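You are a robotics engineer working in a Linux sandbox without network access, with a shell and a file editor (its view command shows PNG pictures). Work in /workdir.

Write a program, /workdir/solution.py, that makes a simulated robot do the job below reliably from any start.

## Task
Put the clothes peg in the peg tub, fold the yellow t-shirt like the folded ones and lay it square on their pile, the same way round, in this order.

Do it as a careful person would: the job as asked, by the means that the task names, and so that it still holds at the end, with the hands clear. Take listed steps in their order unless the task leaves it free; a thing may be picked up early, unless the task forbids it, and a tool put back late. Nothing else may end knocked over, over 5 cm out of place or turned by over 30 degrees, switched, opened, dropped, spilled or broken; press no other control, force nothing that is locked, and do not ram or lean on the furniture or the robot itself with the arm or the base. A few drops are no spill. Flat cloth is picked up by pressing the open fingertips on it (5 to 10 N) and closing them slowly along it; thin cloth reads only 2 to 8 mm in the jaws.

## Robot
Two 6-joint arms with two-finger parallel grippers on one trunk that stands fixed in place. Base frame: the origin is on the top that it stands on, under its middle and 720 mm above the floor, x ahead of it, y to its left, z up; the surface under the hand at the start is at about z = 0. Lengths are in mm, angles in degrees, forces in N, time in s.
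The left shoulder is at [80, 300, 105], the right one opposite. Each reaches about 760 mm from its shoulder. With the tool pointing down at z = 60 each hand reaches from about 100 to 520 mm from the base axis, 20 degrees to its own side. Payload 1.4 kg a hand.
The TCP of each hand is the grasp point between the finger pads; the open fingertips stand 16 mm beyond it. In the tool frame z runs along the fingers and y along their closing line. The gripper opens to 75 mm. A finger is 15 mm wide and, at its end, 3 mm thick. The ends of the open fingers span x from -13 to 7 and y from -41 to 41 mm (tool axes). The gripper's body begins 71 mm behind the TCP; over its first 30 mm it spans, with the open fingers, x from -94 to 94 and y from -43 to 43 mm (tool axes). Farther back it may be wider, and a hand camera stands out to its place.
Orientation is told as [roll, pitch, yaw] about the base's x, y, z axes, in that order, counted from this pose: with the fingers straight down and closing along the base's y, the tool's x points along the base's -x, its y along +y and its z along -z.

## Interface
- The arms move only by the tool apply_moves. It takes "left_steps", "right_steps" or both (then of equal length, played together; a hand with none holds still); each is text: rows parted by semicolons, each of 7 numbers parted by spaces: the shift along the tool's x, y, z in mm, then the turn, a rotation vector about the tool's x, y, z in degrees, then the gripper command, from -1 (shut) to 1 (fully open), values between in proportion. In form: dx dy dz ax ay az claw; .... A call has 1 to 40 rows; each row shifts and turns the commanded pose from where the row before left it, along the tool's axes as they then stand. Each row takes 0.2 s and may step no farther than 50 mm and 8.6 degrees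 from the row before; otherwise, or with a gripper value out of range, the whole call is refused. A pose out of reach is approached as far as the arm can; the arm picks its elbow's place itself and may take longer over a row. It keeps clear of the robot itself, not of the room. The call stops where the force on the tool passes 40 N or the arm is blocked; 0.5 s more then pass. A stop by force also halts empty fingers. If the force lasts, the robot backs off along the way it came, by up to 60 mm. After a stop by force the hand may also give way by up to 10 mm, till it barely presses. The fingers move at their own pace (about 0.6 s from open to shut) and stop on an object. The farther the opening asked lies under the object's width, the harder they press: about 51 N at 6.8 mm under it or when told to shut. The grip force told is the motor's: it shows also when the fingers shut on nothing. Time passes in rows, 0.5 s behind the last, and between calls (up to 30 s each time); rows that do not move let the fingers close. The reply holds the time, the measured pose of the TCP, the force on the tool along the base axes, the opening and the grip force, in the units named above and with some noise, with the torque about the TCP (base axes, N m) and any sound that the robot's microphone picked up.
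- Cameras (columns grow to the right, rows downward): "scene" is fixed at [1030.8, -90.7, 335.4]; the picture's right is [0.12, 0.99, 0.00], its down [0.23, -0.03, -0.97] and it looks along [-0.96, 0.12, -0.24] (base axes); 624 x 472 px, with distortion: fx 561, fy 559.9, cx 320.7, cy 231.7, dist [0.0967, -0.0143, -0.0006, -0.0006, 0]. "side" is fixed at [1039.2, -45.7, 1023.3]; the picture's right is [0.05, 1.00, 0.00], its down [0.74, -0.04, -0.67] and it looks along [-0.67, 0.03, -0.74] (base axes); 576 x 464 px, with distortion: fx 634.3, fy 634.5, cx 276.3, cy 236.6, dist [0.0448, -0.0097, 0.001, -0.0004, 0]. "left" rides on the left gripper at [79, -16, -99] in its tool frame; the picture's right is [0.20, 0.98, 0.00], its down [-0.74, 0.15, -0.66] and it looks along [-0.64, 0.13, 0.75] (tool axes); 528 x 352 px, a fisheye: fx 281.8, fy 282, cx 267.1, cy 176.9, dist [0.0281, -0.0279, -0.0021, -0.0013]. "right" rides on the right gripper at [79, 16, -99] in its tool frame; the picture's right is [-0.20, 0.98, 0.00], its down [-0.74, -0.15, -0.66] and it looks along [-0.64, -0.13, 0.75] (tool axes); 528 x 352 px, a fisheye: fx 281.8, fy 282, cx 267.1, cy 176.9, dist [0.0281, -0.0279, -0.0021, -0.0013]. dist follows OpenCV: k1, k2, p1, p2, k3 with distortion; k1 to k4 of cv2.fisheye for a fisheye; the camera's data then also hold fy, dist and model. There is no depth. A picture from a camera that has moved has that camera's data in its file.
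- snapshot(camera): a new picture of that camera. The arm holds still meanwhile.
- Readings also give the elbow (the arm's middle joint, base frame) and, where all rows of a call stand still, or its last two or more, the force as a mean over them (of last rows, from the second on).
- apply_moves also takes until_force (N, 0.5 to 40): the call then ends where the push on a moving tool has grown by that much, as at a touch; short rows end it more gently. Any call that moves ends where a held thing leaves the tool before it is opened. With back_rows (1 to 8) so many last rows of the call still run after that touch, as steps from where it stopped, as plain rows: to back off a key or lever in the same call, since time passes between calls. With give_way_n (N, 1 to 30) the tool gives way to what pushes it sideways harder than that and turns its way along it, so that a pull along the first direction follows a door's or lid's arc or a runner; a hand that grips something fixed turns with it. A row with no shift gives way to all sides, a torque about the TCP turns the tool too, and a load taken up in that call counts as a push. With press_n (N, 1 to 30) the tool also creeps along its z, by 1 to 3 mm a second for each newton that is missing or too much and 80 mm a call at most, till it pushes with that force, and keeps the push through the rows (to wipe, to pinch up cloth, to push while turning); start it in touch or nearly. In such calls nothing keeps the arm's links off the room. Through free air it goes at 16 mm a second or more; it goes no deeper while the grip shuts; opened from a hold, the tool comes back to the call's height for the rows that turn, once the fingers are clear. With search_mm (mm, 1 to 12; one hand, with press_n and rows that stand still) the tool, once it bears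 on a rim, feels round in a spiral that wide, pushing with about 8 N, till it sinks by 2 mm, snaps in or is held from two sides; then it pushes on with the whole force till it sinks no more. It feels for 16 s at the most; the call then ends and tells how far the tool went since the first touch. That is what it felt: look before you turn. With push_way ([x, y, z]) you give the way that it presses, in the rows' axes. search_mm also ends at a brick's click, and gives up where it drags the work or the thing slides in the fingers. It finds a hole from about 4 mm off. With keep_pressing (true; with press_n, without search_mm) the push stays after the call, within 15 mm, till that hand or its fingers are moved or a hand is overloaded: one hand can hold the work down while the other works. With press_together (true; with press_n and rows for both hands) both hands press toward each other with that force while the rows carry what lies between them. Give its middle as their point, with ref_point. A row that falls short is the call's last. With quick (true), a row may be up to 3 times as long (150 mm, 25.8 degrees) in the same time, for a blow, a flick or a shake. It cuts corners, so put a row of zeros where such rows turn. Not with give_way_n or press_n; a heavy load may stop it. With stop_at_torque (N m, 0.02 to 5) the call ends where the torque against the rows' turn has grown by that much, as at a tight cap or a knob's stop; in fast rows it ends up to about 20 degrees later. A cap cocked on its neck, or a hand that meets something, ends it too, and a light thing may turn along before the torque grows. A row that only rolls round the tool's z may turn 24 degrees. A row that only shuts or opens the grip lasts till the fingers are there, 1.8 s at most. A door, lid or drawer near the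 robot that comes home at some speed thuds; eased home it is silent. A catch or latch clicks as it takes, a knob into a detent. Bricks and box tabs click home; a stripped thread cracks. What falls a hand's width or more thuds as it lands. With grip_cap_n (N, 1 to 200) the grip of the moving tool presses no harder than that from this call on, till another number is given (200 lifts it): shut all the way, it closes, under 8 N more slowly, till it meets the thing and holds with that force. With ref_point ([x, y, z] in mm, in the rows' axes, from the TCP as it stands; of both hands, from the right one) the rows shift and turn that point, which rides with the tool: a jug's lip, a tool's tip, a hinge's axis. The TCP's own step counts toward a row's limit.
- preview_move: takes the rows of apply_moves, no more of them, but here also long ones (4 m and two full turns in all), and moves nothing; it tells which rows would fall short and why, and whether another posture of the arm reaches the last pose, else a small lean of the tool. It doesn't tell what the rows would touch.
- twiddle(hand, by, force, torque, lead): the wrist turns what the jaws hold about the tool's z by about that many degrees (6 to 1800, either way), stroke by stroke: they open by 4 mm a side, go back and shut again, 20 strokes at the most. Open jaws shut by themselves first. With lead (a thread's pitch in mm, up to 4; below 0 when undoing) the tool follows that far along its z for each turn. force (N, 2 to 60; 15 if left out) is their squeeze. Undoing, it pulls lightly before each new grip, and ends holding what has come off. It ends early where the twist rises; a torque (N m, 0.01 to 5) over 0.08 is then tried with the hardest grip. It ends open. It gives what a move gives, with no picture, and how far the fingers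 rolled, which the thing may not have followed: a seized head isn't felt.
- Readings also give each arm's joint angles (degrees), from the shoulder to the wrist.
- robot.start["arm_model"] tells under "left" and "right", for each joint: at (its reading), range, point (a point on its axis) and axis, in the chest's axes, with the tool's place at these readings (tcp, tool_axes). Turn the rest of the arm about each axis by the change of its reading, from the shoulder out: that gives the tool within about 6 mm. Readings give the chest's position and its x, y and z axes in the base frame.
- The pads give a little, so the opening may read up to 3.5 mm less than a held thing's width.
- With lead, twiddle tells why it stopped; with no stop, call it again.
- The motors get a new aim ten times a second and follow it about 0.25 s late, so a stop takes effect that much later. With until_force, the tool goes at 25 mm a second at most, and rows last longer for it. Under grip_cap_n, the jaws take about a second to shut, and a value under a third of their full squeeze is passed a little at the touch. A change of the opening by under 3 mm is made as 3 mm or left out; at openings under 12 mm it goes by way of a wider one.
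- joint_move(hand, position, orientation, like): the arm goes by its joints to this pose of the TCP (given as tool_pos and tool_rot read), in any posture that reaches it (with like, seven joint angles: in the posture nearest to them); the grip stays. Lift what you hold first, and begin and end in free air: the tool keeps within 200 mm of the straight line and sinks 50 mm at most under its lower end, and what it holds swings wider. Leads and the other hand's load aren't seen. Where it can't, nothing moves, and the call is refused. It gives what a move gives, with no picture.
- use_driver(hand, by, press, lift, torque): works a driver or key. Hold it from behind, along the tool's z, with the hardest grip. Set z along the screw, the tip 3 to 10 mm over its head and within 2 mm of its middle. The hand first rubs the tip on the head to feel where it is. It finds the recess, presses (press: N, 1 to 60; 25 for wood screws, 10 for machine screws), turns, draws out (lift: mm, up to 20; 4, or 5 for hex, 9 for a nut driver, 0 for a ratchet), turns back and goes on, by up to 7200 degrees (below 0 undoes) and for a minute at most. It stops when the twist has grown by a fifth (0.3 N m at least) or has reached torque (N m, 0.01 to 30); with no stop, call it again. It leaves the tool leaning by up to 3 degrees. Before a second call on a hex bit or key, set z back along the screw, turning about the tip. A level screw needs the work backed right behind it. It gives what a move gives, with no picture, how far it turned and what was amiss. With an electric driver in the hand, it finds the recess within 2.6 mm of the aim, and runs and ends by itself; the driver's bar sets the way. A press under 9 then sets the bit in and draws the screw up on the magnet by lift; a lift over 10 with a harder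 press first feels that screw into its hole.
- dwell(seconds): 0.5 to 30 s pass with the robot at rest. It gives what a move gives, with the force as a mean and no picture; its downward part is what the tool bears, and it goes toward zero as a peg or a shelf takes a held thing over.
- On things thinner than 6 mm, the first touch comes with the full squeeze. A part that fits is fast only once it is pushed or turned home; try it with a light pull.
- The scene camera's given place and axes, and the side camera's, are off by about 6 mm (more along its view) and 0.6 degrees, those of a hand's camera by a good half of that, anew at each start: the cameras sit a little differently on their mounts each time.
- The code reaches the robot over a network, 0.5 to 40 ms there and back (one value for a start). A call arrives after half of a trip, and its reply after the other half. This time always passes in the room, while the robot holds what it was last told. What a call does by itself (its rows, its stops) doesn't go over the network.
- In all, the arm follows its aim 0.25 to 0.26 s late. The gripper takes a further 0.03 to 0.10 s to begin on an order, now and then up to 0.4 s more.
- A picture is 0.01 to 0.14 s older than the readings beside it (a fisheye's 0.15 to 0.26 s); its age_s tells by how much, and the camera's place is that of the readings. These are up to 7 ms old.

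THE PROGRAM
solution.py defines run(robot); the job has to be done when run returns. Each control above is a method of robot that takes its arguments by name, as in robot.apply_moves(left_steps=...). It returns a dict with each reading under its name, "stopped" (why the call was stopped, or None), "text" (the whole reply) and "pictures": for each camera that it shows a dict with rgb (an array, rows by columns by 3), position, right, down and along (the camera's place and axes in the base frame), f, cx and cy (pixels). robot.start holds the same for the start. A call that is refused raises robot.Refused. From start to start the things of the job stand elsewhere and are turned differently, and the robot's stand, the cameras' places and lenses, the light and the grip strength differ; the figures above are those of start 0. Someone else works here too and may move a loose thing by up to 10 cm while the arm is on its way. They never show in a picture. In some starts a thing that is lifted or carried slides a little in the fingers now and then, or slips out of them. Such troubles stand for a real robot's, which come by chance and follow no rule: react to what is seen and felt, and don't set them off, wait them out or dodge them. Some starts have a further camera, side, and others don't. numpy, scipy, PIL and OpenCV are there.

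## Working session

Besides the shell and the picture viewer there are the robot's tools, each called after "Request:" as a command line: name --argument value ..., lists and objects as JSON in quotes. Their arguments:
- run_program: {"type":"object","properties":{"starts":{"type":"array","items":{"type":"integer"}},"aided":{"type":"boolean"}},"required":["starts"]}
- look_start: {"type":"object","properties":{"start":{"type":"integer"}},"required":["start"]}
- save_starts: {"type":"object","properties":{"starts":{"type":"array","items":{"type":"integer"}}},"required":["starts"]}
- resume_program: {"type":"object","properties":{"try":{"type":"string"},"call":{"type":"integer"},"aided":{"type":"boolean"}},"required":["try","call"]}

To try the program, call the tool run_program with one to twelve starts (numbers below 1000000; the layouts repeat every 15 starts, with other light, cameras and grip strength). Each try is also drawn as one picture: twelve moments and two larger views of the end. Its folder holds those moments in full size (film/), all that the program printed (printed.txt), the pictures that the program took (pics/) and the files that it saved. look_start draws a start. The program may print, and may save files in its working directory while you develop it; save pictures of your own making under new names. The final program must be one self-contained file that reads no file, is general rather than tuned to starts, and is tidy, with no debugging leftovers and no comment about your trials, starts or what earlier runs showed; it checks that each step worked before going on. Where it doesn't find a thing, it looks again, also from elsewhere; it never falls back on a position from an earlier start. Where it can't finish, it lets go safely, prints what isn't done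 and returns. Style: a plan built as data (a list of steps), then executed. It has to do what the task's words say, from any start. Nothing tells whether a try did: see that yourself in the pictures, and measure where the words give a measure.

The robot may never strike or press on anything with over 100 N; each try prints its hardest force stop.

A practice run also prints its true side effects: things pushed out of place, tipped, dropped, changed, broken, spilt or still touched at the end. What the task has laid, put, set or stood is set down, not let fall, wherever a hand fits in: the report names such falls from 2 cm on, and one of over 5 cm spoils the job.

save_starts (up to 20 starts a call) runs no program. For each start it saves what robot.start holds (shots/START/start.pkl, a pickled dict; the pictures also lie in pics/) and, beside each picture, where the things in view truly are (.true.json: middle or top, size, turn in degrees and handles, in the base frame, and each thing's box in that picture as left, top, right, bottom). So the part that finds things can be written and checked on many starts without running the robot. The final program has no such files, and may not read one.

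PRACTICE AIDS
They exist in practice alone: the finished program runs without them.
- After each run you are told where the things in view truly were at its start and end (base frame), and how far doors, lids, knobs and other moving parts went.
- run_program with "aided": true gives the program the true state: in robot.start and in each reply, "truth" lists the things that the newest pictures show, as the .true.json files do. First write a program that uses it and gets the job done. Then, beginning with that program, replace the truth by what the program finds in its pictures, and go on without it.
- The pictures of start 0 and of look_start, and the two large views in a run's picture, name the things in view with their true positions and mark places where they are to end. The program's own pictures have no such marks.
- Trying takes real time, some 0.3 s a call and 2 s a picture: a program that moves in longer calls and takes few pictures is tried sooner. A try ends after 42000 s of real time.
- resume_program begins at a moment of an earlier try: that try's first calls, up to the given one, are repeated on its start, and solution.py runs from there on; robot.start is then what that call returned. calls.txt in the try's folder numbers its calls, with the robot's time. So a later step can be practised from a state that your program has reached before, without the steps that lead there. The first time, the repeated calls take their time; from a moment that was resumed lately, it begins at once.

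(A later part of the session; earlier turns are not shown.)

```bash
cd /workdir; cat dev/src/b_hands.py dev/src/c_calib.py dev/src/d_vision.py
```

```text
@dataclass
class Way:
    """A waypoint: where the fingertips truly are to be, or else joint readings."""
    tip: object = None
    heading: float = None  # None: away from the arm's base
    tilt: float = 0.0
    opening: float = None
    joints: object = None
    press: float = 0.0  # N, downward
    rows: int = 1
    out: float = 0.0  # a further lean, away from the arm's base


class Hands:
    """Moves both hands through waypoints and takes pictures with their cameras."""

    def __init__(self, robot):
        self.robot = robot
        self.reading = dict(robot.start)
        chest = np.array(robot.start["chest position"])
        self.arms = {h: Arm(robot.start["arm_model"][h], chest) for h in HANDS}
        self.command = {h: self.read(h) for h in HANDS}
        self.settled = {h: 1 for h in HANDS}
        self.lag = {h: np.zeros(6) for h in HANDS}
        self.aperture = {h: OPEN for h in HANDS}

    def read(self, hand):
        angles = Rotation.from_euler("xyz", self.reading[hand + "_tool_rot"], degrees=True)
        return np.array(self.reading[hand + "_tool_pos"], float), angles.as_matrix() @ DOWN

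    def joints(self, hand):
        return np.array(self.reading[hand + "_joint angles"])[self.arms[hand].used]

    def pose(self, hand):
        return self.arms[hand].true_pose(*self.read(hand))

    def tip(self, hand):
        tcp, tool = self.pose(hand)
        return tcp + tool @ TIP

    def heading(self, hand):
        """The heading of the closing line, counted from the arm's azimuth so as not to wrap."""
        tcp, tool = self.pose(hand)
        azimuth = self.arms[hand].azimuth(tcp)
        return azimuth + wrap(bearing(tool[:, 1]) - 90 - azimuth)

    def opening(self, hand):
        return self.reading[hand + "_opening"]

    def target(self, hand, way, fine):
        """The pose to command for a waypoint."""
        arm = self.arms[hand]
        if way.joints is not None:
            return arm.forward(way.joints)[:2]
        tip = np.array(way.tip, float)
        heading = arm.azimuth(tip) if way.heading is None else way.heading
        if hasattr(way, "lean"):
            tool = turn(at_height(unit(way.lean[0] - 90), 0), way.lean[1]) @ tool_axes(heading)
        elif way.out:
            tool = turn(at_height(unit(arm.azimuth(tip) - 90), 0), way.out) @ tool_axes(heading, way.tilt)
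        else:
            tool = tool_axes(heading, arm.least_tilt(tip, heading, way.tilt) or way.tilt)
        tcp, leaned = arm.within_reach(tip - tool @ TIP, tool)
        tcp, tool = arm.read_pose(tcp + (tool - leaned) @ TIP, leaned)
        extra = self.lag[hand] * fine
        if way.press:
            joints = arm.inverse(tcp, tool)[0]
            give = arm.yielding(joints, tip, [0, 0, -way.press])
            extra = extra + np.r_[give[:3] + np.cross(give[3:], tcp - tip), give[3:]]
        return arm.within_reach(tcp + extra[:3], Rotation.from_rotvec(extra[3:]).as_matrix() @ tool)

    def stretch(self, hand, start, end, way, count):
        """The rows that lead from one pose to the next."""
        arm = self.arms[hand]
        first, last = arm.inverse(*start)[0], arm.inverse(*end)[0]
        poses = [arm.blend(start, end, share) if way.joints is None else arm.forward(first + (last - first) * share)
                 for share in np.arange(1, count) / count]
        poses = [start, *poses, end]
        return np.array([np.r_[a[1].T @ (b[0] - a[0]), np.degrees(rotation_vector(a[1].T @ b[1]))]
                         for a, b in zip(poses, poses[1:])])

    def move(self, ways, speed=230.0, rest=0, fine=False, touching=False, **options):
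        """Plays the waypoints of one or both hands together; tells whether they got through.

        With `fine` the hands also make up for the lag that their last free move left."""
        for _ in range(4):
            rows, marks = self.rows(ways, speed, fine, options.get("quick"))
            for hand in ways:
                rows[hand] += [[0.0] * 6 + [self.aperture[hand]]] * rest
            ended = self.play(rows, options)
            for hand in ways:
                self.take_stock(hand, ended is None, fine or touching, touching)
            if ended is None:
                return True
            done = int(np.searchsorted(marks, ended, "right"))
            if self.reading["stopped"] or done == len(marks):
                return not self.reading["stopped"]
            ways = {hand: listed[done:] for hand, listed in ways.items()}
        return False

    def rows(self, ways, speed, fine, quick):
        """Each hand's rows for the waypoints, and the number of the row that ends each waypoint."""
        limits = (148.0, 25.5) if quick else (49.5, 8.5)
        rows, counts = {h: [] for h in ways}, []
        for together in zip(*ways.values()):
            ends, count = {}, max(way.rows for way in together)
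            for hand, way in zip(ways, together):
                ends[hand] = self.command[hand]
                if way.tip is not None or way.joints is not None:
                    ends[hand] = self.target(hand, way, fine)
                count = max(count, int(np.ceil(norm(ends[hand][0] - self.command[hand][0]) / (speed * 0.2))))
            for _ in range(12):
                steps = {h: self.stretch(h, self.command[h], ends[h], way, count) for h, way in zip(ways, together)}
                excess = max((np.linalg.norm(s.reshape(-1, 2, 3), axis=2) / limits).max() for s in steps.values())
                if excess <= 1:
                    break
                count = max(count + 1, int(count * min(excess, 3)))
            counts.append(count)
            for hand, way in zip(ways, together):
                before = self.aperture[hand]
                self.aperture[hand] = before if way.opening is None else way.opening
                openings = np.linspace(before, self.aperture[hand], count + 1)[1:]
                rows[hand] += np.c_[steps[hand], openings if way.rows > 1 else [openings[-1]] * count].tolist()
                self.command[hand] = ends[hand]
        return rows, np.cumsum(counts)

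    def play(self, rows, options):
        """Sends the rows; gives the number of the row that ended them early, if one did."""
        for first in range(0, max(map(len, rows.values())), 40):
            steps = {hand + "_steps": "; ".join(
                " ".join(f"{v:.3f}" for v in [*row[:6], -1 if row[6] < 11 else 2 * row[6] / OPEN - 1])
                for row in listed[first:first + 40]) for hand, listed in rows.items()}
            self.reading = self.robot.apply_moves(**steps, **options)
            short = re.search(r"out of reach.*?rows? (\d+)", self.reading["text"])
            if short or self.reading["stopped"]:
                return first + (int(short[1]) if short else 0)
        return None

    def take_stock(self, hand, through, biased, touching):
        """Keeps track of the commanded pose, which the robot doesn't tell, and of the hand's lag behind it."""
        tcp, tool = self.read(hand)
        if not through:
            self.command[hand], self.settled[hand], self.lag[hand] = (tcp, tool), 1, np.zeros(6)
            return
        command_tcp, command_tool = self.command[hand]
        lag = np.r_[command_tcp - tcp, rotation_vector(command_tool @ tool.T)]
        if not biased:
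            self.settled[hand] += 1
            drift = lag / self.settled[hand]
            self.command[hand] = command_tcp - drift[:3], Rotation.from_rotvec(-drift[3:]).as_matrix() @ command_tool
            lag = lag - drift
        if not touching:
            self.lag[hand] = lag

    def picture(self, hand):
        """A picture of a hand's camera, with the camera where it truly is."""
        picture = Picture(self.robot.snapshot(camera=hand)["pictures"][hand])
        picture.joints, picture.hand = self.joints(hand), hand
        picture.correct(self.arms[hand].error(picture.joints, picture.position, camera=True))
        picture.free = clear_of_fingers(picture, *self.pose(hand), self.opening(hand))
        return picture


def clear_of_fingers(picture, tcp, tool, opening):
    """The pixels that the camera's own gripper doesn't hide."""
    finger = np.array([[8, 0, 16], [-13, 0, 16], [8, 4, 16], [-13, 4, 16], [9, 22, -66], [-30, -4, -58], [-30, 22, -66]])
    parts = [(finger + [0, opening / 2, 0]) * [1, side, 1] for side in (1, -1)]
    hidden = np.zeros(picture.rgb.shape[:2], np.uint8)
    for part in parts:
        pixels = picture.project(tcp + part @ tool.T)
        cv2.fillConvexPoly(hidden, cv2.convexHull(np.int32(pixels[pixels[:, 0] > -50])), 1)
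    height, width = hidden.shape
    hidden[int(0.83 * height):, int(0.15 * width):int(0.85 * width)] = 1
    return cv2.dilate(hidden, cv2.getStructuringElement(cv2.MORPH_ELLIPSE, (17, 17))) == 0


# ---------------------------------------------------------------- self-calibration

def features(picture):
    grey = cv2.createCLAHE(3, (6, 6)).apply(cv2.cvtColor(picture.rgb, cv2.COLOR_RGB2GRAY))
    free = cv2.erode(np.uint8(picture.free), np.ones((21, 21)))
    points, looks = cv2.SIFT_create(1800, contrastThreshold=0.015, enable_precise_upscale=True).detectAndCompute(grey, free)
    pixels = np.array([point.pt for point in points])
    return pixels, np.sqrt(looks / looks.sum(1, keepdims=True)), picture.rays(pixels)


def matches(first, second, baseline):
    """Index pairs of the features that two pictures share."""
    likeness = first[1] @ second[1].T
    planes = np.cross(baseline, first[2])
    planes /= np.linalg.norm(planes, axis=1, keepdims=True)
    likeness[np.abs(np.float32(planes) @ np.float32(second[2]).T) > 0.18] = 0
    i, j, back = np.arange(len(likeness)), likeness.argmax(1), likeness.argmax(0)
    best = likeness[i, j]
    likeness[i, j] = 0
    good = (back[j] == i) & (best > 0.85) & (1 - best < 0.64 * (1 - likeness.max(1)))
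    i, j = i[good], j[good]
    if len(i) < 12:
        return []
    ahead = Rotation.align_vectors([[0, 0, 1]], [first[2][i].mean(0) + second[2][j].mean(0)])[0]
    a, b = ahead.apply(first[2][i]), ahead.apply(second[2][j])
    good = (a[:, 2] > 0.3) & (b[:, 2] > 0.3)
    if good.sum() < 12:
        return []
    a, b = a[good, :2] / a[good, 2:], b[good, :2] / b[good, 2:]
    fits = cv2.findEssentialMat(a, b, np.eye(3), cv2.RANSAC, 0.999, 0.005, 300)[1]
    if fits is None or fits.sum() < 12 or fits.mean() < 0.4:
        return []
    return list(zip(i[good][fits[:, 0] > 0], j[good][fits[:, 0] > 0]))


def sightings(pictures):
    """For each sighting of a spot seen more than once: its picture, spot, ray and whether it looks like the table."""
    found = [features(picture) for picture in pictures]
    parent = {}

    def root(key):
        while parent.setdefault(key, key) != key:
            key = parent[key]
        return key

    for a in range(len(pictures)):
        for b in range(a):
            for i, j in matches(found[a], found[b], pictures[b].position - pictures[a].position):
                parent[root((a, i))] = root((b, j))
    spots = {}
    for key in list(parent):
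        spots.setdefault(root(key), []).append(key)
    spots = [spot for spot in spots.values() if len({view for view, _ in spot}) == len(spot)]
    if len(spots) < 100:
        raise Trouble("the hand cameras see too little to check the arms")
    tops = [table_coloured(picture.rgb) for picture in pictures]
    rows = [(view, index, found[view][2][i], tops[view][tuple(np.int32(found[view][0][i][::-1]))])
            for index, spot in enumerate(spots) for view, i in spot]
    return [np.array(column) for column in zip(*rows)]


def calibrate(arms, pictures):
    """Bundle adjustment: finds the arms' errors from the pictures and puts the pictures' poses right."""
    view, spot, rays, blue = sightings(pictures)
    views, spots, size = len(pictures), spot.max() + 1, len(Arm.SPREAD)
    basis = np.zeros((views, 6, 2, size))
    for index, picture in enumerate(pictures):
        basis[index, :, HANDS.index(picture.hand)] = arms[picture.hand].error_basis(picture.joints, picture.position, True)
    basis = basis.reshape(6 * views, -1)
    gain = basis * np.tile(Arm.SPREAD, 2) ** 2
    prior = np.linalg.inv(gain @ basis.T + np.diag(np.tile([0.6] * 3 + [0.002] * 3, views) ** 2))
    origins = np.array([picture.position for picture in pictures])
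    errors = np.zeros((views, 6))
    blue = np.bincount(spot, blue) > 0.7 * np.bincount(spot)
    on_table = np.zeros(spots, bool)

    def summed(index, count, values):
        total = np.zeros((count, *values.shape[1:]))
        np.add.at(total, index, values)
        return total

    for step in range(40):
        seen = Rotation.from_rotvec(errors[view, 3:]).apply(rays)
        eyes = (origins + errors[:, :3])[view]
        if step in (0, 6, 12):
            across = np.eye(3) - seen[:, :, None] * seen[:, None]
            pull = np.einsum("nij,nj->ni", across, eyes) + 0.002 * (eyes + 900 * seen)
            points = np.linalg.solve(summed(spot, spots, across + 0.002 * np.eye(3)), summed(spot, spots, pull)[..., None])[..., 0]
        if step in (15, 20, 25, 30):
            on_table = blue & (np.abs(points[:, 2]) < (30 if step == 15 else 8)) & (np.abs(points[:, 1]) < 350)
        depth = np.linalg.norm(points[spot] - eyes, axis=1)
        toward = (points[spot] - eyes) / depth[:, None]
        miss = toward - seen
        off = np.linalg.norm(miss, axis=1)
        weight = (off < 0.012 if step > 20 else 1) / (1 + (off / max(0.003, 0.06 * 0.8 ** step)) ** 2) / 0.002 ** 2
        by_point = (np.eye(3) - toward[:, :, None] * toward[:, None]) / depth[:, None, None]
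        slopes = np.concatenate([-by_point, cross_matrix(seen), by_point], 2)
        normal = np.einsum("n,nki,nkj->nij", weight, slopes, slopes)
        push = -np.einsum("n,nki,nk->ni", weight, slopes, miss)
        point_normal, point_push = summed(spot, spots, normal[:, 6:, 6:]), summed(spot, spots, push[:, 6:])
        point_normal += np.eye(3) / (0.3 * np.bincount(spot, depth) / np.bincount(spot))[:, None, None] ** 2
        level = on_table / (1 + (points[:, 2] / 4) ** 2)
        point_normal[:, 2, 2] += level
        point_push[:, 2] -= level * points[:, 2]
        coupling = np.zeros((views, 6, spots, 3))
        coupling[view, :, spot] = normal[:, :6, 6:]
        coupling = coupling.reshape(6 * views, spots, 3)
        loose = np.linalg.inv(point_normal)
        passed = (coupling.transpose(1, 0, 2) @ loose).transpose(1, 0, 2).reshape(6 * views, -1)
        system = prior - passed @ coupling.reshape(6 * views, -1).T
        for index, block in enumerate(summed(view, views, normal[:, :6, :6])):
            system[6 * index:6 * index + 6, 6 * index:6 * index + 6] += block
        change = np.linalg.solve(system, summed(view, views, push[:, :6]).ravel() - prior @ errors.ravel()
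                                 - passed @ point_push.ravel())
        points += np.einsum("nij,nj->ni", loose, point_push - np.einsum("inj,i->nj", coupling, change))
        errors += change.reshape(views, 6)
    if np.mean(off < 0.006) < 0.5:
        raise Trouble("the hand cameras' pictures don't fit together")
    for hand, found in zip(HANDS, (gain.T @ prior @ errors.ravel()).reshape(2, size)):
        arms[hand].errors = arms[hand].errors + found
    for picture, error in zip(pictures, errors):
        picture.correct(error)
    return np.mean(off < 0.006), on_table.sum(), np.bincount(view, off < 0.006)


# ---------------------------------------------------------------- seeing the table

CELL = 2.0
CORNER = np.array([-80.0, -760.0])
GRID = np.stack(np.meshgrid(np.arange(380), np.arange(800), indexing="ij"), -1) * CELL + CORNER


def to_cells(xy):
    return (np.asarray(xy) - CORNER) / CELL


def sample(grid_values, xy):
    cells = np.moveaxis(to_cells(xy), -1, 0)
    return ndimage.map_coordinates(np.float32(grid_values), cells.reshape(2, -1), order=1, mode="nearest").reshape(cells.shape[1:])


def channels(rgb):
    return np.moveaxis(cv2.GaussianBlur(np.float32(rgb), (0, 0), 0.7), -1, 0)


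def yellowness(rgb):
    red, green, blue = channels(rgb)
    return (np.minimum(red, green) - blue) / (np.maximum(red, green) + blue + 20)


def redness(rgb):
    red, green, blue = channels(rgb)
    return (red - np.maximum(green, blue)) / (red + np.maximum(green, blue) + 20)


def greenness(rgb):
    red, green, blue = channels(rgb)
    return (green - np.maximum(red, blue)) / (green + np.maximum(red, blue) + 20)


def blueness(rgb):
    red, _, blue = channels(rgb)
    return (blue - red) / (blue + red + 20)


def table_coloured(rgb):
    return blueness(rgb) > 0.14


def from_above(picture, values, z=0.0, steepest=0.5):
    """A picture's values laid on a level, and where that level is in view."""
    points = np.dstack([GRID, np.full(GRID.shape[:2], z)])
    pixels = np.float32(picture.project(points))
    seen = cv2.remap(np.float32(picture.free), pixels, None, cv2.INTER_LINEAR) > 0.99
    seen &= (picture.position[2] - z) > steepest * np.linalg.norm(points - picture.position, axis=-1)
    return cv2.remap(values, pixels, None, cv2.INTER_LINEAR), seen


def yellow_from_above(pictures, z=3.0):
    """Where yellow cloth lies: some picture shows it and none shows the bare table. Also where nothing is known."""
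    yellow, bare = np.zeros((2, *GRID.shape[:2]), bool)
    for picture in pictures:
        colour, seen = from_above(picture, np.dstack([yellowness(picture.rgb), blueness(picture.rgb)]), z)
        yellow |= seen & (colour[..., 0] > 0.13)
        bare |= seen & (colour[..., 0] <= 0.13) & (ndimage.maximum_filter(colour[..., 1], 7) > 0.14)
    return yellow & ~bare, ~yellow & ~bare
```

```bash
cd /workdir; cat dev/e11.py dev/e12.py dev/mk.py dev/harness.py dev/dbg.py dev/show.py dev/off.py
```

```text
LOOK=[-15,-12,93,74,31,78]
PARK=[-45,-20,70,70,90,0]
CALIB=[[-4,13,39,36,34,-103],[20,28,30,80,94,-107],[17,10,79,83,99,-88],[60,-29,120,72,146,-109],[52,-36,84,59,124,110],[-77,0,59,84,67,95],[-4,30,65,81,49,96],LOOK]
FAST=dict(quick=True,speed=500)
class XJob:
    def __init__(s,robot): s.hands=Hands(robot)
def survey(job):
    hands=job.hands
    hands.move({h:[Way(hands.tip(h)+[0,0,130],hands.heading(h))] for h in HANDS})
    pics=[]
    for q in CALIB:
        hands.move({h:[Way(joints=q)] for h in HANDS},rest=2,**FAST)
        pics+=[hands.picture(h) for h in HANDS]
    say(calibrate(hands.arms,pics)); job.pics=pics[::-1][:4]; top_png('start',job.pics)
def near(hands,h,xy,hd,period=180,pref=0):
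    a=hands.arms[h].azimuth(xy)+pref
    return a+wrap(hd-a,period)
def peg(job):
    hands=job.hands; h='right'; P=THINGS['clothes peg']; T=THINGS['peg tub']
    p=np.array(P['centre'])[:2]; hd=near(hands,h,p,P['yaw'])
    hands.move({h:[Way((*p,140),hd,0,55)]},**FAST); hands.move({h:[Way((*p,40),hd)]})
    hands.move({h:[Way((*p,4),hd)]},fine=True,speed=120)
    hands.move({h:[Way(opening=0)]},grip_cap_n=15,touching=True)
    t=np.array(T['centre'])[:2]; hd2=near(hands,h,t,T['yaw'],90)
    hands.move({h:[Way((*p,90),hd),Way((*t,90),hd2)]})
    hands.move({h:[Way((*t,10),hd2)]},fine=True,speed=120)
    hands.move({h:[Way(opening=45),Way((*t,90),hd2)]})
    ypark=-305 if THINGS['yellow t-shirt']['centre'][1]>100 else -530
    if t[1]>ypark+20:
        d=56*unit(hd2+90); g=t+d; goal=np.array([np.clip(t[0],270,380),ypark])+d
        hands.move({h:[Way((*g,90),hd2,0,30)]}); hands.move({h:[Way((*g,28),hd2)]},fine=True)
        hands.move({h:[Way(opening=0)]},grip_cap_n=25,touching=True)
        hands.move({h:[Way((*g,38),hd2),Way((*goal,38),hd2),Way((*goal,27),hd2)]},speed=150,touching=True)
        hands.move({h:[Way(opening=30),Way((*goal,120),hd2)]},grip_cap_n=200)
    else: hands.move({h:[Way((*t,120),hd2)]},grip_cap_n=200)
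    hands.move({h:[Way(joints=LOOK,opening=75)]},**FAST)
def pinch(job,grabs,opening=30,force=8,z=0,idle={}):
    hands=job.hands
    W=lambda f:{h:f(h,np.array(xy[:2]),hd) for h,(xy,hd) in grabs.items()}
    hands.move(W(lambda h,xy,hd:[Way((*xy,z+110),hd,0,opening),Way((*xy,z+35),hd)]),**FAST)
    k=lambda h,xy:np.interp(hands.arms[h].radius(xy),[180,420,540],[1.1,.55,.33])
    hands.move(W(lambda h,xy,hd:[Way((*xy,z+12),hd)]),fine=True)
    hands.move(W(lambda h,xy,hd:[Way((*xy,z+2),hd,press=force,rows=2),Way(),Way(opening=0)]),fine=True,touching=True)
    say('pinched',{h:hands.opening(h) for h in grabs})
def depth_map(pics):
    y,u=yellow_from_above(pics); return ndimage.distance_transform_edt(y)*CELL
def spot(depth,tip,hd,opening=30,margin=6):
    c=np.array(tip[:2])+np.stack(np.meshgrid(np.arange(-70,71,2),np.arange(-70,71,2)),-1).reshape(-1,2)
    ok=np.min([sample(depth,c+a*unit(hd)+b*unit(hd+90)) for a in(-6,6) for b in(-opening/2-2,opening/2+2)],0)>=margin
    c=c[ok]; return c[np.argmin(np.linalg.norm(c-tip[:2],axis=1))]
def look(job,name,hs=HANDS):
    hands=job.hands; hands.move({h:[Way(joints=LOOK,opening=75)] for h in hs},rest=2,**FAST)
    job.pics=[hands.picture(h) for h in hs]; top_png(name,job.pics); snap(hands,'side')
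def first(job):
    hands=job.hands; d=depth_map(job.pics); tip=corner(3); h='left'
    hd=near(hands,h,tip,bearing(np.array(THINGS['yellow t-shirt']['centre'])-tip)); xy=spot(d,tip,hd); say('spot',I(xy),I(tip),hd)
    hands.move({'right':[Way(joints=PARK)]},**FAST)
    pinch(job,{h:(xy,hd)})
    hands.move({h:[Way((*xy,120),hd)]})
def hang(job):
    hands=job.hands; h='left'
    hands.move({h:[Way((330,0,350),None,40),Way((330,-110,570),None,90)]},speed=400,quick=True); snap(hands,'side','scene')
def band(job):
    hands=job.hands; h='left'
    hands.move({h:[Way((330,-60,470),None,70),Way((340,120,300),None,30),Way((350,330,130),None,0)]},speed=300,quick=True); snap(hands,'side','scene')
    look(job,'band',['right'])
def second(job):
    hands=job.hands; d=depth_map(job.pics); tip=corner(1); h='right'
    hd=near(hands,h,tip,bearing(hands.tip('left')-tip)); xy=spot(d,tip,hd); say('spot',I(xy),I(tip),hd)
    pinch(job,{h:(xy,hd)})
    job.span=490
def diagonal(job):
    hands=job.hands; y=40; s=job.span/2-12
    hands.move({'left':[Way((340,y+s,200),None,0),Way((300,y+s,400),None,60)],'right':[Way((340,y-s,200),hands.heading('right'),0),Way((300,y-s,400),None,60)]},speed=300,quick=True); snap(hands,'side','scene')
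def release(job,hs=HANDS,up=90,opening=45):
    hands=job.hands
    hands.move({h:[Way(opening=opening),Way(hands.tip(h)+[0,0,up],hands.heading(h))] for h in hs},speed=400,quick=True)
def lay12(job):
    hands=job.hands; s=178; y=20
    W=lambda x,z,t:{'left':Way((x,y+s,z),-30,t),'right':Way((x,y-s,z),30,t)}
    ws=[W(510,420,60),W(500,340,50),W(330,130,10),W(170,15,0)]
    hands.move({h:[w[h] for w in ws] for h in HANDS},speed=300,quick=True); snap(hands,'side')
    release(job); look(job,'laid')

def both(job,keys,speed=300,**k):
    assert job.hands.move({h:[w[i] for w in keys] for i,h in enumerate(HANDS)},speed=speed,quick=True,**k)
def pair(x,z,t,s,y=20,hd=None): return (Way((x,y+s,z),hd if hd is None else -hd,t),Way((x,y-s,z),hd,t))
def diag12(job):
    hands=job.hands
    pinch(job,{'left':((182,172),-85),'right':((522,90),25)})
    both(job,[(Way((200,200,100),-70,0),Way((500,50,100),25,0)),(Way((280,290,300),None,30),Way((420,-170,300),None,30)),pair(300,450,70,280)]); snap(hands,'side','scene')
def lay_away(job):
    both(job,[pair(220,450,70,280),pair(260,330,40,280),pair(400,130,10,280),pair(510,15,0,280)]); snap(job.hands,'side')
    release(job); look(job,'laid')

def lay_toward(job):
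    both(job,[pair(520,450,70,272),pair(510,360,50,272),pair(370,150,10,272),pair(220,15,0,272,y=0)]); snap(job.hands,'side')
    release(job); look(job,'laid')
def lay_away(job):
    hands=job.hands; s=255; y=40
    both(job,[pair(250,450,66,s,y)],rest=4,speed=150); snap(hands,'scene')
    both(job,[pair(255,400,58,s,y),pair(310,340,45,s,y),pair(420,240,30,s,y),pair(520,150,20,s,y),pair(530,130,20,s-25,y)],speed=200); snap(hands,'side')
    both(job,[(Way((510,y+s-40,40),None,0),Way((500,y-s+25,130),None,20))],speed=200)
    release(job,['left']); look(job,'laid',['left'])
def tauten(job,x,z,t,y,s):
    hands=job.hands
    for _ in range(6):
        both(job,[pair(x,z,t,s,y)],touching=True,speed=150)
        got=norm(hands.tip('left')-hands.tip('right'))/2; say('half span',s,got)
        if s-got>9: break
        s+=12
    job.s=got-2; return got
def side12(job):
    hands=job.hands
    pinch(job,{'left':((340,62),-55)})
    both(job,[(Way((330,150,150),-45,0),Way((440,-180,180),None,15)),(Way((380,210,330),None,40),Way((400,-160,330),None,40)),pair(420,520,90,190,30)],speed=250)
    tauten(job,420,520,90,30,200); snap(hands,'side','scene')
def lay_flap(job):
    hands=job.hands; s=197; y=20
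    both(job,[pair(555,470,80,s,y)],rest=4,speed=150)
    both(job,[pair(555,390,60,s,y),pair(495,335,50,s,y),pair(380,220,25,s,y),pair(280,120,5,s,y),pair(215,60,0,s,y)],speed=180); snap(hands,'side')
    both(job,[(Way((245,y+s-3,45),-10),Way((245,y-s+3,62),10)),(Way((270,y+s-5,14),-10),Way((290,y-s+5,14),10))],speed=120); snap(hands,'side')
    release(job); look(job,'laid')

def tpair(x,z,t,s,y,d,dx=0): return (Way((x+dx,y+s,z+d),None,t+(5 if z>300 else 0)),Way((x,y-s,z),None,t))
def tip12(job):
    hands=job.hands
    pinch(job,{'left':((309,-26),-42)})
    both(job,[(Way((300,60,180),-45,0),Way((440,-180,150),None,15)),(Way((380,140,400),None,50),Way((400,-160,310),None,40)),tpair(420,420,65,152,0,102)],speed=250,rest=3)
    snap(hands,'side','scene')
def lay_tip(job):
    hands=job.hands; s=150; y=-20; d=102
    both(job,[tpair(555,420,65,s,y,d)],rest=4,speed=150)
    both(job,[tpair(555,390,60,s,y,d),tpair(495,335,50,s,y,d),tpair(380,220,25,s,y,d),tpair(280,120,5,s,y,d),tpair(215,60,0,s,y,d)],speed=180); snap(hands,'side')
    both(job,[(Way((310,y+s,125),None),Way((255,y-s+3,50),None)),(Way((365,y+s-2,20),None),Way((280,y-s+5,14),None))],speed=120); snap(hands,'side')
    release(job); look(job,'laid')
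def pinch2(job,grabs,opening=30,force=8,z=0,n=2,**opt):
    hands=job.hands
    W=lambda f:{h:f(h,np.array(xy[:2]),hd) for h,(xy,hd) in grabs.items()}
    hands.move(W(lambda h,xy,hd:[Way((*xy,z+110),hd,0,opening),Way((*xy,z+35),hd)]),rest=1,**FAST)
    hands.move(W(lambda h,xy,hd:[Way((*xy,z+12),hd)]),fine=True)
    hands.move(W(lambda h,xy,hd:[Way((*xy,z+3),hd,press=force-1,rows=2),Way((*xy,z+1),hd,press=force,opening=0)]),fine=True,touching=True,**opt)
    for i in range(n): hands.move(W(lambda h,xy,hd:[Way((*xy,z+1+(i+1)%2),hd,press=force)]),fine=True,touching=True)
def sleeves(job):
    hands=job.hands; h='left'
    pinch2(job,{h:((515,75),-50)})
    hands.move({h:[Way((490,75,50),-60),Way((440,75,75),-70),Way((390,75,55),-70),Way((360,75,18),-70)]},speed=150); release(job,[h])
    pinch2(job,{h:((218,150),-90)},z=5)
    hands.move({h:[Way((235,145,50),-90),Way((300,130,25),-90)]},speed=150); release(job,[h]); look(job,'strip')
def half(job):
    hands=job.hands
    pinch2(job,{'left':((420,-135),-10),'right':((250,-150),0)},opening=40,z=3)
    P=lambda y,z,t:(Way((420,y+15,z),-10),Way((250,y,z),25*t,t*25))
    both(job,[P(-120,60,0),P(-10,140,.7),P(80,110,1.3),P(165,30,1.6)],speed=150); snap(hands,'side')
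    release(job); look(job,'half')
def tilt_lay(job):
    hands=job.hands; x=255; yl=245; yr=-225
    P=lambda d,zl,zr,e=0:(Way((x+d,yl-e,zl),None,np.interp(zl,[60,270],[0,40])),Way((x+d,yr,zr),None,np.interp(zr,[60,450],[0,64])))
    both(job,[P(0,280,455)],rest=4,speed=150); snap(hands,'scene')
    both(job,[P(10,245,420),P(70,180,355),P(160,90,265),P(230,25,195,10)],speed=200); snap(hands,'side')
    both(job,[(Way(opening=45),Way((520,yr+20,130),None,20)),(Way((x+230,yl,120),None,10),Way((525,yr+30,100),None,20))],speed=200)
    release(job,['right']); look(job,'laid')
def spair(x,z,s,y=0,out=None):
    o=np.interp(z,[40,220,400,480],[.1,28,62,80]) if out is None else out
    return (Way((x,y+s,z),-90,out=o),Way((x,y-s,z),90,out=o))
def shoulders(job):
    hands=job.hands
    pinch2(job,{'left':((452,148),-132),'right':((256,-8),75)},n=0,z=1)
    both(job,[(Way((440,165,110),-120,out=10),Way((280,-30,110),80,out=5)),spair(400,300,135,30),spair(480,480,135)],speed=300)
    s=140
    for _ in range(5):
        both(job,[spair(480,480,s)],touching=True,speed=150)
        got=norm(hands.tip('left')-hands.tip('right'))/2; say('half span',s,got)
        if s-got>7: break
        s+=10
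    job.s=got-2; snap(hands,'side','scene')
def lay_x(job):
    hands=job.hands; s=job.s
    both(job,[spair(555,470,s)],rest=4,speed=150)
    both(job,[spair(555,420,s),spair(490,340,s),spair(350,205,s),spair(200,65,s),spair(135,16,s)],speed=200); snap(hands,'side')
    release(job,opening=30); look(job,'laid')
def bpair(x,z,s,hd,y=0):
    o=np.interp(z,[40,220,400,480],[.1,28,62,80])
    return (Way((x,y+s,z),-hd,out=o),Way((x,y-s,z),hd,out=o))
def lay_b(job):
    hands=job.hands; s=job.s; y=22
    both(job,[bpair(555,480,s,115,y)],rest=4,speed=150); snap(hands,'side')
    both(job,[bpair(555,440,s,115,y),bpair(490,370,s,125,y),bpair(350,235,s,135,y),bpair(200,95,s,135,y)],speed=200); snap(hands,'side')
    both(job,[bpair(130,35,s,130,y),bpair(100,16,s,125,y)],speed=200)
    release(job,opening=30); look(job,'laid')
def mask(job):
    y,u=yellow_from_above(job.pics); lab,n=ndimage.label(y); k=lab[tuple(np.int32(to_cells((250,0))))]
    return lab==k
def half_x(job):
    hands=job.hands; m=mask(job); P=GRID[m]
    xn=np.percentile(P[:,0],.3); row=P[abs(P[:,0]-490)<10]; yl,yr=row[:,1].max(),row[:,1].min(); say('neck',xn,'edges',yl,yr,'far',P[:,0].max())
    xg=505; g=xn+485-xg; xf=xn+18+g; job.xn=xn; job.y0=(yl+yr)/2
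    pinch2(job,{'left':((xg,yl-10),-15),'right':((xg,yr+10),15)},n=0)
    L=(xg-xf)/2
    W=lambda x,z,t,hd:(Way((x,yl-16,z),-hd,t),Way((x,yr+16,z),hd,t))
    both(job,[W(xg-35,70,5,15),W(xg-L*.7,L*.75,25,15),W(xg-L*1.2,L*.72,30,15),W(xf+45,70,25,10),W(xf,22,20,10)],speed=200); snap(hands,'side')
    release(job,opening=30); look(job,'half')
def sleeves2(job):
    hands=job.hands
    pinch2(job,{'left':((512,140),-125),'right':((243,-66),88)},n=0,z=1)
    both(job,[(Way((480,185,110),-110,out=15),Way((270,-90,110),88,out=5)),spair(400,300,170,20),spair(480,470,175)],speed=300)
    s=185
    for _ in range(5):
        both(job,[spair(480,470,s)],touching=True,speed=150)
        got=norm(hands.tip('left')-hands.tip('right'))/2; say('half span',s,got)
        if s-got>7: break
        s+=10
    job.s=got-2; snap(hands,'side')
def lay_c(job):
    hands=job.hands; s=job.s; y=0
    both(job,[bpair(555,460,s,90,y)],rest=4,speed=150)
    both(job,[bpair(555,420,s,90,y),bpair(490,350,s,90,y),bpair(350,215,s,90,y),bpair(220,100,s,95,y)],speed=200); snap(hands,'side')
    both(job,[bpair(160,60,s,110,y),bpair(160,14,s,110,y)],speed=200); snap(hands,'side')
def fold_sleeves(job):
    hands=job.hands; s=job.s; x=160; u=110; R=s-u
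    W=lambda sg,d,z,hd=110,o=.1:Way((x,sg*d,z),-sg*hd,out=o)
    both(job,[(W(1,s-20,R*.6),W(-1,s-20,R*.6)),(W(1,u+20,R,o=20),W(-1,u+20,R,o=20)),(W(1,u-R*.6,R*.7,o=30),W(-1,u+30,R,o=10)),(W(1,u-R+4,22,o=30),W(-1,u+30,R,o=10))],speed=150); snap(hands,'side')
    both(job,[(Way(opening=30),Way()),(W(1,u-R+40,100,o=30),Way()),(W(1,150,170,90,o=20),Way())],speed=250)
    both(job,[(Way(),W(-1,u-R*.6,R*.7,o=30)),(Way(),W(-1,u-R+4,26,o=30))],speed=150)
    release(job,['right'],opening=30); look(job,'sleeves')
def let_go(job):
    release(job,opening=35); look(job,'flat')
def lean(tip,hd,bear,deg):
    w=Way(tip,hd); w.lean=(bear,deg); return w
def hems(job):
    hands=job.hands; m=mask(job); P=GRID[m]
    row=P[abs(P[:,0]-490)<10]; yl,yr=row[:,1].max(),row[:,1].min(); mid=P[abs(P[:,0]-330)<10][:,1]; y0=(mid.max()+mid.min())/2; job.y0=y0; say('edges',yl,yr,y0)
    xg=500; yc=(yl+yr)/2; s=(yl-yr)/2-10
    pinch2(job,{'left':((xg,yc+s),-12),'right':((xg,yc-s),12)},n=0)
    W=lambda u,z,d:(lean((xg,yc+u,z),-10,-90,d),lean((xg,yc-u,z),10,90,d))
    both(job,[W(s-18,38,8),W(112,56,20),W(75,42,28),W(56,16,30)],speed=120); snap(hands,'side')
    both(job,[(Way(opening=22),)*2,W(75,60,28),W(130,130,10)],speed=250)
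    look(job,'hems')
def sleeves3(job):
    hands=job.hands; m=mask(job); d=ndimage.distance_transform_edt(m)*CELL; y0=job.y0; G={}
    for h,sg in zip(HANDS,(1,-1)):
        P=GRID[(d>=17)&(GRID[...,0]<300)]; G[h]=P[np.argmax(sg*P[:,1]+.25*P[:,0])]
    say(G,y0)
    pinch2(job,{'left':(G['left'],25),'right':(G['right'],-25)},n=0)
    f=122
    def W(h,a,z=None,d=0):
        sg=1 if h=='left' else -1; R=sg*(G[h][1]-y0)-f
        return lean((G[h][0],y0+sg*(f+R*a),R*.9*np.sqrt(1-a*a)**1.3 if z is None else z),sg*np.interp(a,[0,1],[0,25]),-90*sg,d)
    l,r=HANDS
    both(job,[(W(l,.7),W(r,.7)),(W(l,0,d=15),W(r,0,d=15)),(W(l,-.6,d=28),W(r,0,d=15)),(W(l,-1,20,30),W(r,0,d=15))],speed=140); snap(hands,'side')
    both(job,[(Way(opening=25),Way()),(W(l,-.7,90,30),Way()),(W(l,.6,170,10),W(r,-.6,d=28)),(Way(),W(r,-1,24,30)),(Way(),Way(opening=25)),(Way(),W(r,-.7,90,30))],speed=200)
    look(job,'strip')
def sleeve_r(job):
    hands=job.hands; h='right'; g=np.array([200,-208]); f=-108; R=f-g[1]
    pinch2(job,{h:(g,-25)},n=0)
    W=lambda a,z=None,d=0:lean((g[0],f-R*a,R*.9*np.sqrt(1-a*a)**1.3 if z is None else z),-np.interp(a,[0,1],[0,25]),90,d)
    hands.move({h:[W(.7),W(0,d=15),W(-.6,d=28),W(-1,24,30),Way(opening=25),W(-.7,90,30)]},speed=160,quick=True)
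    look(job,'strip')
def half2(job):
    hands=job.hands; m=mask(job); P=GRID[m]
    xn=np.percentile(P[:,0],.3); row=P[abs(P[:,0]-510)<10]; yl,yr=row[:,1].max(),row[:,1].min(); say('neck',xn,'edges',yl,yr,'far',P[:,0].max())
    top=P[abs(P[:,0]-xn-70)<10]; yt=(top[:,1].max()+top[:,1].min())/2; yc=(yl+yr)/2; s=(yl-yr)/2-12
    xg=515; xf=2*(xn+238)-xg-12
    pinch2(job,{'left':((xg,yc+s),-10),'right':((xg,yc-s),10)},n=0,opening=40,z=1)
    L=(xg-xf)/2
    def W(x,z,t):
        y=np.interp(x,[xf,xg],[yt,yc]); return (Way((x,y+s-4,z),-5,t),Way((x,y-s+4,z),5,t))
    both(job,[W(xg-35,70,5),W(xg-L*.7,L*.75,25),W(xg-L*1.2,L*.72,35),W(xf+45,75,35),W(xf,30,30)],speed=200); snap(hands,'side')
    release(job,opening=30); look(job,'half')
# usage: mk.py exp.py[,more.py] "step1 step2 ..." [run_dir_name step_name]
import sys,glob,base64,zlib
src=''.join(open(f).read() for f in sorted(glob.glob('/workdir/dev/src/*.py')))
src+=open('/workdir/dev/dbg.py').read()+open('/workdir/dev/harness.py').read()
for f in sys.argv[1].split(','): src+=open('/workdir/dev/'+f).read()
if len(sys.argv)>3:
    f=sorted(glob.glob(f'/workdir/runs/{sys.argv[3]}/state_*_{sys.argv[4]}.pkl'))[-1]
    src+=f"\nRESUME={base64.b64encode(zlib.compress(open(f,'rb').read())).decode()!r}\n"
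    print('resume',sys.argv[3],'call',int(f.split('state_')[1].split('_')[0]))
src+=f"\ndef run(robot): play(robot,XJob,[{','.join(sys.argv[2].split())}])\n"
open('/workdir/solution.py','w').write(src)
compile(src,'s','exec')

# ---- dev harness: steps with saved states
RESUME=None
def save_state(job,name):
    h=job.hands
    st=dict(start={k:v for k,v in h.robot.start.items() if k in('arm_model','chest position')},errors={k:a.errors for k,a in h.arms.items()},
            command=h.command,settled=h.settled,lag=h.lag,aperture=h.aperture,ncall=NCALL[0],things=dict(THINGS),
            attrs={k:v for k,v in job.__dict__.items() if k not in('hands','pics','pictures')})
    pickle.dump(st,open(f'state_{NCALL[0]:03d}_{name}.pkl','wb'))
def make_job(robot,cls):
    if RESUME is None: return cls(Spy(robot))
    import base64,zlib
    st=pickle.loads(zlib.decompress(base64.b64decode(RESUME))); THINGS.update(st['things']); NCALL[0]=st['ncall']
    spy=Spy(robot,{**st['start'],**robot.start})
    if 'left_tool_pos' not in spy.start: spy.start.update(robot.dwell(seconds=0.5)); NCALL[0]+=1; note(spy.start)
    job=cls(spy); h=job.hands
    for k in HANDS: h.arms[k].errors=st['errors'][k]
    h.command,h.settled,h.lag,h.aperture=st['command'],st['settled'],st['lag'],st['aperture']; job.__dict__.update(st['attrs'])
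    return job
def play(robot,cls,steps):
    job=make_job(robot,cls)
    try:
        for f in steps:
            say('==',f.__name__); f(job); save_state(job,f.__name__)
    except Exception:
        import traceback; say(traceback.format_exc())
    finally: dump(job.hands)


import time, pickle
LOG=open('log.txt','w'); T0=time.time(); THINGS={}; NCALL=[0]; REC=[]
def say(*a): print(*a,file=LOG,flush=True)
def I(v): return str(np.round(np.array(v,float)).astype(int).tolist()).replace(' ','')
def note(r):
    for t in r.get('truth') or []:
        n=t['name']
        if n.startswith('folded'): n+=str(int(t['centre'][2]//21))
        THINGS[n]=t
def corner(i): t=THINGS['yellow t-shirt']; return np.array(t['own_corners'][i] if i<4 else t['neck'])
class Spy:
    def __init__(s,robot,start=None): s.r=robot; s.start=start or robot.start; s.Refused=robot.Refused; note(robot.start)
    def __getattr__(s,n):
        def f(**k):
            r=getattr(s.r,n)(**k); NCALL[0]+=1; note(r); return r
        return f
_move=Hands.move
def move(self,ways,*a,**k):
    import sys
    t=self.reading['clock']; ok=_move(self,ways,*a,**k); L=self.reading; s=THINGS.get('yellow t-shirt'); f=sys._getframe(1)
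    def one(h):
        p,R=self.pose(h); y=R[:,1]; w=[w for w in ways[h] if w.tip is not None]
        return f"|{h[0]} {I(self.tip(h))}"+(f"e{I(self.tip(h)-w[-1].tip)}" if w else '')+f" h{self.heading(h):.0f} t{np.degrees(np.arccos(-R[2,2])):.0f} lv{np.degrees(np.arcsin(y[2])):.1f} F{I(L[h+'_ft_force'])} op{L[h+'_opening']}/{L[h+'_finger_force']:.0f}"
    say(f"[{NCALL[0]} {time.time()-T0:.0f}s {L['clock']:.0f}+{L['clock']-t:.1f}] {f.f_code.co_name}",L['stopped'] or '',*[x[:150] for x in L['text'].split('\n') if not x.startswith(('left_','right_','left joints','right joints','chest','clock'))],*[one(h) for h in ways],*(['T',I(s['own_corners']),I(s['neck'])] if s else []))
    return ok
Hands.move=move
_pic=Hands.picture
def picture(self,hand):
    p=_pic(self,hand); p.call=NCALL[0]; p.truth=dict(THINGS); REC.append(p); return p
Hands.picture=picture
def dump(hands,extra=None):
    pickle.dump(dict(pics=[p.__dict__ for p in REC],errors={h:hands.arms[h].errors for h in HANDS},extra=extra),open('rec.pkl','wb'))
def top_png(name,pics,marks=(),z=3.):
    acc=np.zeros((*GRID.shape[:2],3)); n=np.zeros(GRID.shape[:2])
    for p in pics:
        c,s=from_above(p,np.float32(p.rgb),z); s=s&(n==0); acc+=c*s[...,None]; n+=s
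    im=np.uint8(acc/np.maximum(n,1)[...,None])[...,::-1].copy()
    y,_=yellow_from_above(pics,z); cv2.drawContours(im,cv2.findContours(np.uint8(y),cv2.RETR_LIST,cv2.CHAIN_APPROX_NONE)[0],-1,(255,0,255),1)
    for x in range(0,601,100):
        for yy in range(-700,801,100): cv2.circle(im,tuple(np.int32(to_cells((x,yy))[::-1])),1,(255,255,255) if x and yy else (0,0,0),-1)
    if 'yellow t-shirt' in THINGS:
        for i in range(5): c=tuple(np.int32(to_cells(corner(i)[:2])[::-1])); cv2.circle(im,c,2,(0,0,255),-1); cv2.putText(im,str(i),c,0,.4,(0,0,255))
    for m in marks: cv2.drawMarker(im,tuple(np.int32(to_cells(np.array(m)[:2])[::-1])),(0,0,0),cv2.MARKER_CROSS,9)
    cv2.imwrite(f'top_{NCALL[0]:03d}_{name}.png',im)
def snap(hands,*cams):
    for c in cams:
        try: hands.robot.snapshot(camera=c)
        except Exception as e: pass
# show.py run n_ortho patterns...
exec(open('/workdir/dev/off.py').read())
run=sys.argv[1]; p=load(run); ims=[]
for pat in sys.argv[3:]:
    ims+=[cv2.imread(f) for f in sorted(glob.glob(f'/workdir/runs/{run}/pics/*{pat}.png')) if '/000_' not in f]
groups=[]
for q in p:
    if groups and q.call==groups[-1][-1].call+1: groups[-1].append(q)
    else: groups.append([q])
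n=int(sys.argv[2]); O=[ortho(g,40,660,-340,400,res=1.2) for g in groups[-n:]] if n else []
H=516
ims=[cv2.resize(i,(int(i.shape[1]*H/i.shape[0]),H)) for i in ims+O]
rows=[[]]
for i in ims:
    if sum(j.shape[1] for j in rows[-1])+i.shape[1]>2000: rows.append([])
    rows[-1].append(i)
rows=[np.hstack(r) for r in rows]; W=max(r.shape[1] for r in rows)
cv2.imwrite('/workdir/view/a.png',np.vstack([np.pad(r,((0,0),(0,W-r.shape[1]),(0,0))) for r in rows]))
import glob,pickle,sys,os
exec(''.join(open(f).read() for f in sorted(glob.glob('/workdir/dev/src/*.py'))))
def load(run):
    d=pickle.load(open(f'/workdir/runs/{run}/rec.pkl','rb')); pics=[]
    for s in d['pics']:
        p=Picture.__new__(Picture); p.__dict__=s; pics.append(p)
    return pics
def ortho(pics,x0=40,x1=640,y0=-340,y1=340,z=3,res=1.0,marks=True,each=False):
    X,Y=np.meshgrid(np.arange(x0,x1,res),np.arange(y0,y1,res),indexing='ij'); P=np.dstack([X,Y,np.full(X.shape,z)])
    out=np.zeros((*X.shape,3),np.uint8); best=np.full(X.shape,1e9)
    for p in pics:
        px=np.float32(p.project(P)); s=cv2.remap(np.float32(p.free),px,None,cv2.INTER_LINEAR)>.99
        d=np.linalg.norm(P-p.position,axis=-1); d=d*d/(p.position[2]-z); s&=d<best; best[s]=d[s]
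        out[s]=cv2.remap(p.rgb,px,None,cv2.INTER_CUBIC)[s]
    im=out[...,::-1].copy(); c=lambda q:(int((q[1]-y0)/res),int((q[0]-x0)/res))
    for x in range(0,701,100):
        for y in range(-700,801,100): cv2.circle(im,c((x,y)),2,(255,255,255) if x!=300 and y else (0,0,0),-1)
    t=getattr(pics[-1],'truth',{}).get('yellow t-shirt')
    if t and marks:
        for i,q in enumerate(t['own_corners']+[t['neck']]): cv2.circle(im,c(q),3,(0,0,255),-1); cv2.putText(im,str(i),c(q),0,.5,(0,0,255))
    return im
```

View /workdir/start0/pics/000_side.png

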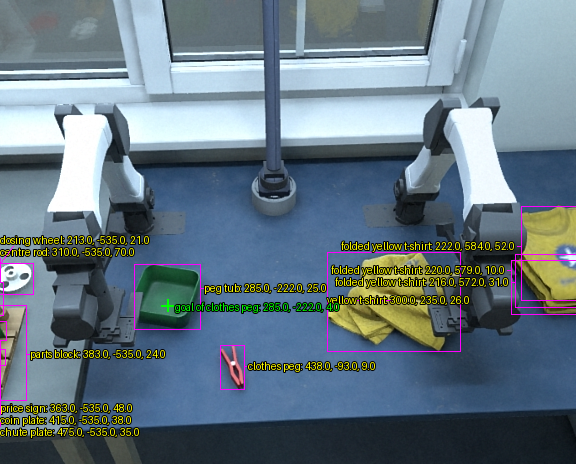

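```bash
cd /workdir; ls runs/029_start12 runs/029_start12/pics | head -80; cat runs/029_start12/log.txt | cut -c1-330 | tail -20; python3 dev/show.py 029_start12 2 side
```

```text
runs/029_start12:
calls.txt
film
film.png
log.txt
pics
printed.txt
rec.pkl
solution.py
state_131_sleeve_r.pkl
state_144_half2.pkl
top_130_strip.png
top_143_half.png

runs/029_start12/pics:
152_side.json
152_side.png
159_left.json
159_left.png
160_right.json
160_right.png
161_side.json
161_side.png
168_side.json
168_side.png
173_left.json
173_left.png
174_right.json
174_right.png
175_side.json
175_side.png
== sleeve_r
[124 116s 154+1.8] pinch2  stops so far: 2, the hardest at 55 N |r [204,-208,34]e[4,0,-1] h-25 t1 lv0.6 F[1,-1,1] op30.3/0 T [[525,57,13],[547,-83,16],[205,-260,2],[192,72,26]] [94,-21,2]
[125 118s 155+0.7] pinch2  stops so far: 2, the hardest at 55 N |r [199,-208,14]e[-1,0,2] h-25 t0 lv-0.1 F[0,-2,4] op30.3/0 T [[525,57,13],[547,-83,16],[205,-260,2],[192,72,26]] [94,-21,2]
[126 132s 156+1.6] pinch2  stops so far: 2, the hardest at 55 N |r [199,-208,1]e[-1,0,0] h-25 t1 lv-0.8 F[0,-1,6] op2.7/8 T [[525,56,13],[544,-86,15],[199,-251,2],[192,72,26]] [94,-21,2]
[127 161s 160+3.6] sleeve_r  stops so far: 2, the hardest at 55 N |r [199,-38,85]e[-1,0,-5] h0 t29 lv29.4 F[-3,0,-3] op24.6/0 T [[525,56,13],[538,-55,10],[195,-67,31],[192,72,26]] [93,-20,2]
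[128 164s 162+1.7] look  stops so far: 2, the hardest at 55 N |l [341,200,323] h98 t59 lv-32.3 F[0,0,-1] op74.7/0 |r [346,-180,343] h-94 t64 lv40.3 F[-1,1,-1] op74.4/0 T [[525,56,13],[538,-55,10],[195,-67,31],[192,72,26]] [93,-20,2]
== half2
neck 88.0 edges 124.0 -92.0 far 560.0
[132 171s 164+2.5] pinch2  stops so far: 2, the hardest at 55 N |l [519,111,27]e[4,-1,-9] h-10 t10 lv-0.0 F[-3,1,-4] op39.6/0 |r [512,-79,20]e[-3,1,-16] h10 t9 lv-1.2 F[2,1,-1] op39.6/0 T [[524,56,13],[538,-55,10],[195,-67,31],[192,72,26]] [93,-20,2]
[133 175s 165+0.7] pinch2  stops so far: 2, the hardest at 55 N |l [513,113,24]e[-2,1,11] h-10 t8 lv-0.1 F[-12,4,-3] op39.6/0 |r [524,-73,40]e[9,7,27] h11 t15 lv1.3 F[11,4,3] op39.6/0 T [[525,56,13],[538,-55,10],[195,-67,31],[192,72,26]] [93,-20,2]
[134 189s 166+1.7] pinch2  stops so far: 2, the hardest at 55 N |l [513,107,3]e[-2,-5,1] h-10 t6 lv-1.3 F[-3,2,6] op2.7/57 |r [515,-77,2]e[0,3,0] h10 t10 lv0.9 F[0,2,9] op4.2/57 T [[531,64,10],[536,-74,18],[195,-67,31],[195,69,27]] [94,-20,2]
[136 237s 171+4.5] both  stops so far: 2, the hardest at 55 N |l [124,94,31]e[-1,-1,1] h-5 t30 lv-0.4 F[1,0,2] op2.4/57 |r [126,-90,31]e[1,-1,1] h5 t30 lv0.1 F[1,-5,-2] op4.2/57 T [[140,72,56],[143,-75,48],[161,-74,21],[164,66,19]] [67,-18,2]
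[140 256s 174+2.7] release  left hand out of reach, approached as far as the arm can: row 1 (row 1: the arm would meet the other arm; short by 46.0 mm and 13.0 degrees) stops so far: 2, the hardest at 55 N |l [122,100,79]e[-2,6,-43] h-5 t13 lv1.0 F[-2,1,-2] op29.4/0 |r [124,-90,116]e[-2,0,-4] h5 t0 lv-0.0 F[-4,-3,-3] op30.3/0 T 
[141 257s 176+1.9] look  stops so far: 2, the hardest at 55 N |l [343,196,317] h99 t60 lv-31.8 F[0,1,1] op75.0/0 |r [341,-188,343] h-94 t64 lv39.7 F[1,0,0] op75.0/0 T [[117,52,61],[148,-65,42],[163,-73,21],[166,65,21]] [66,-18,2]
```

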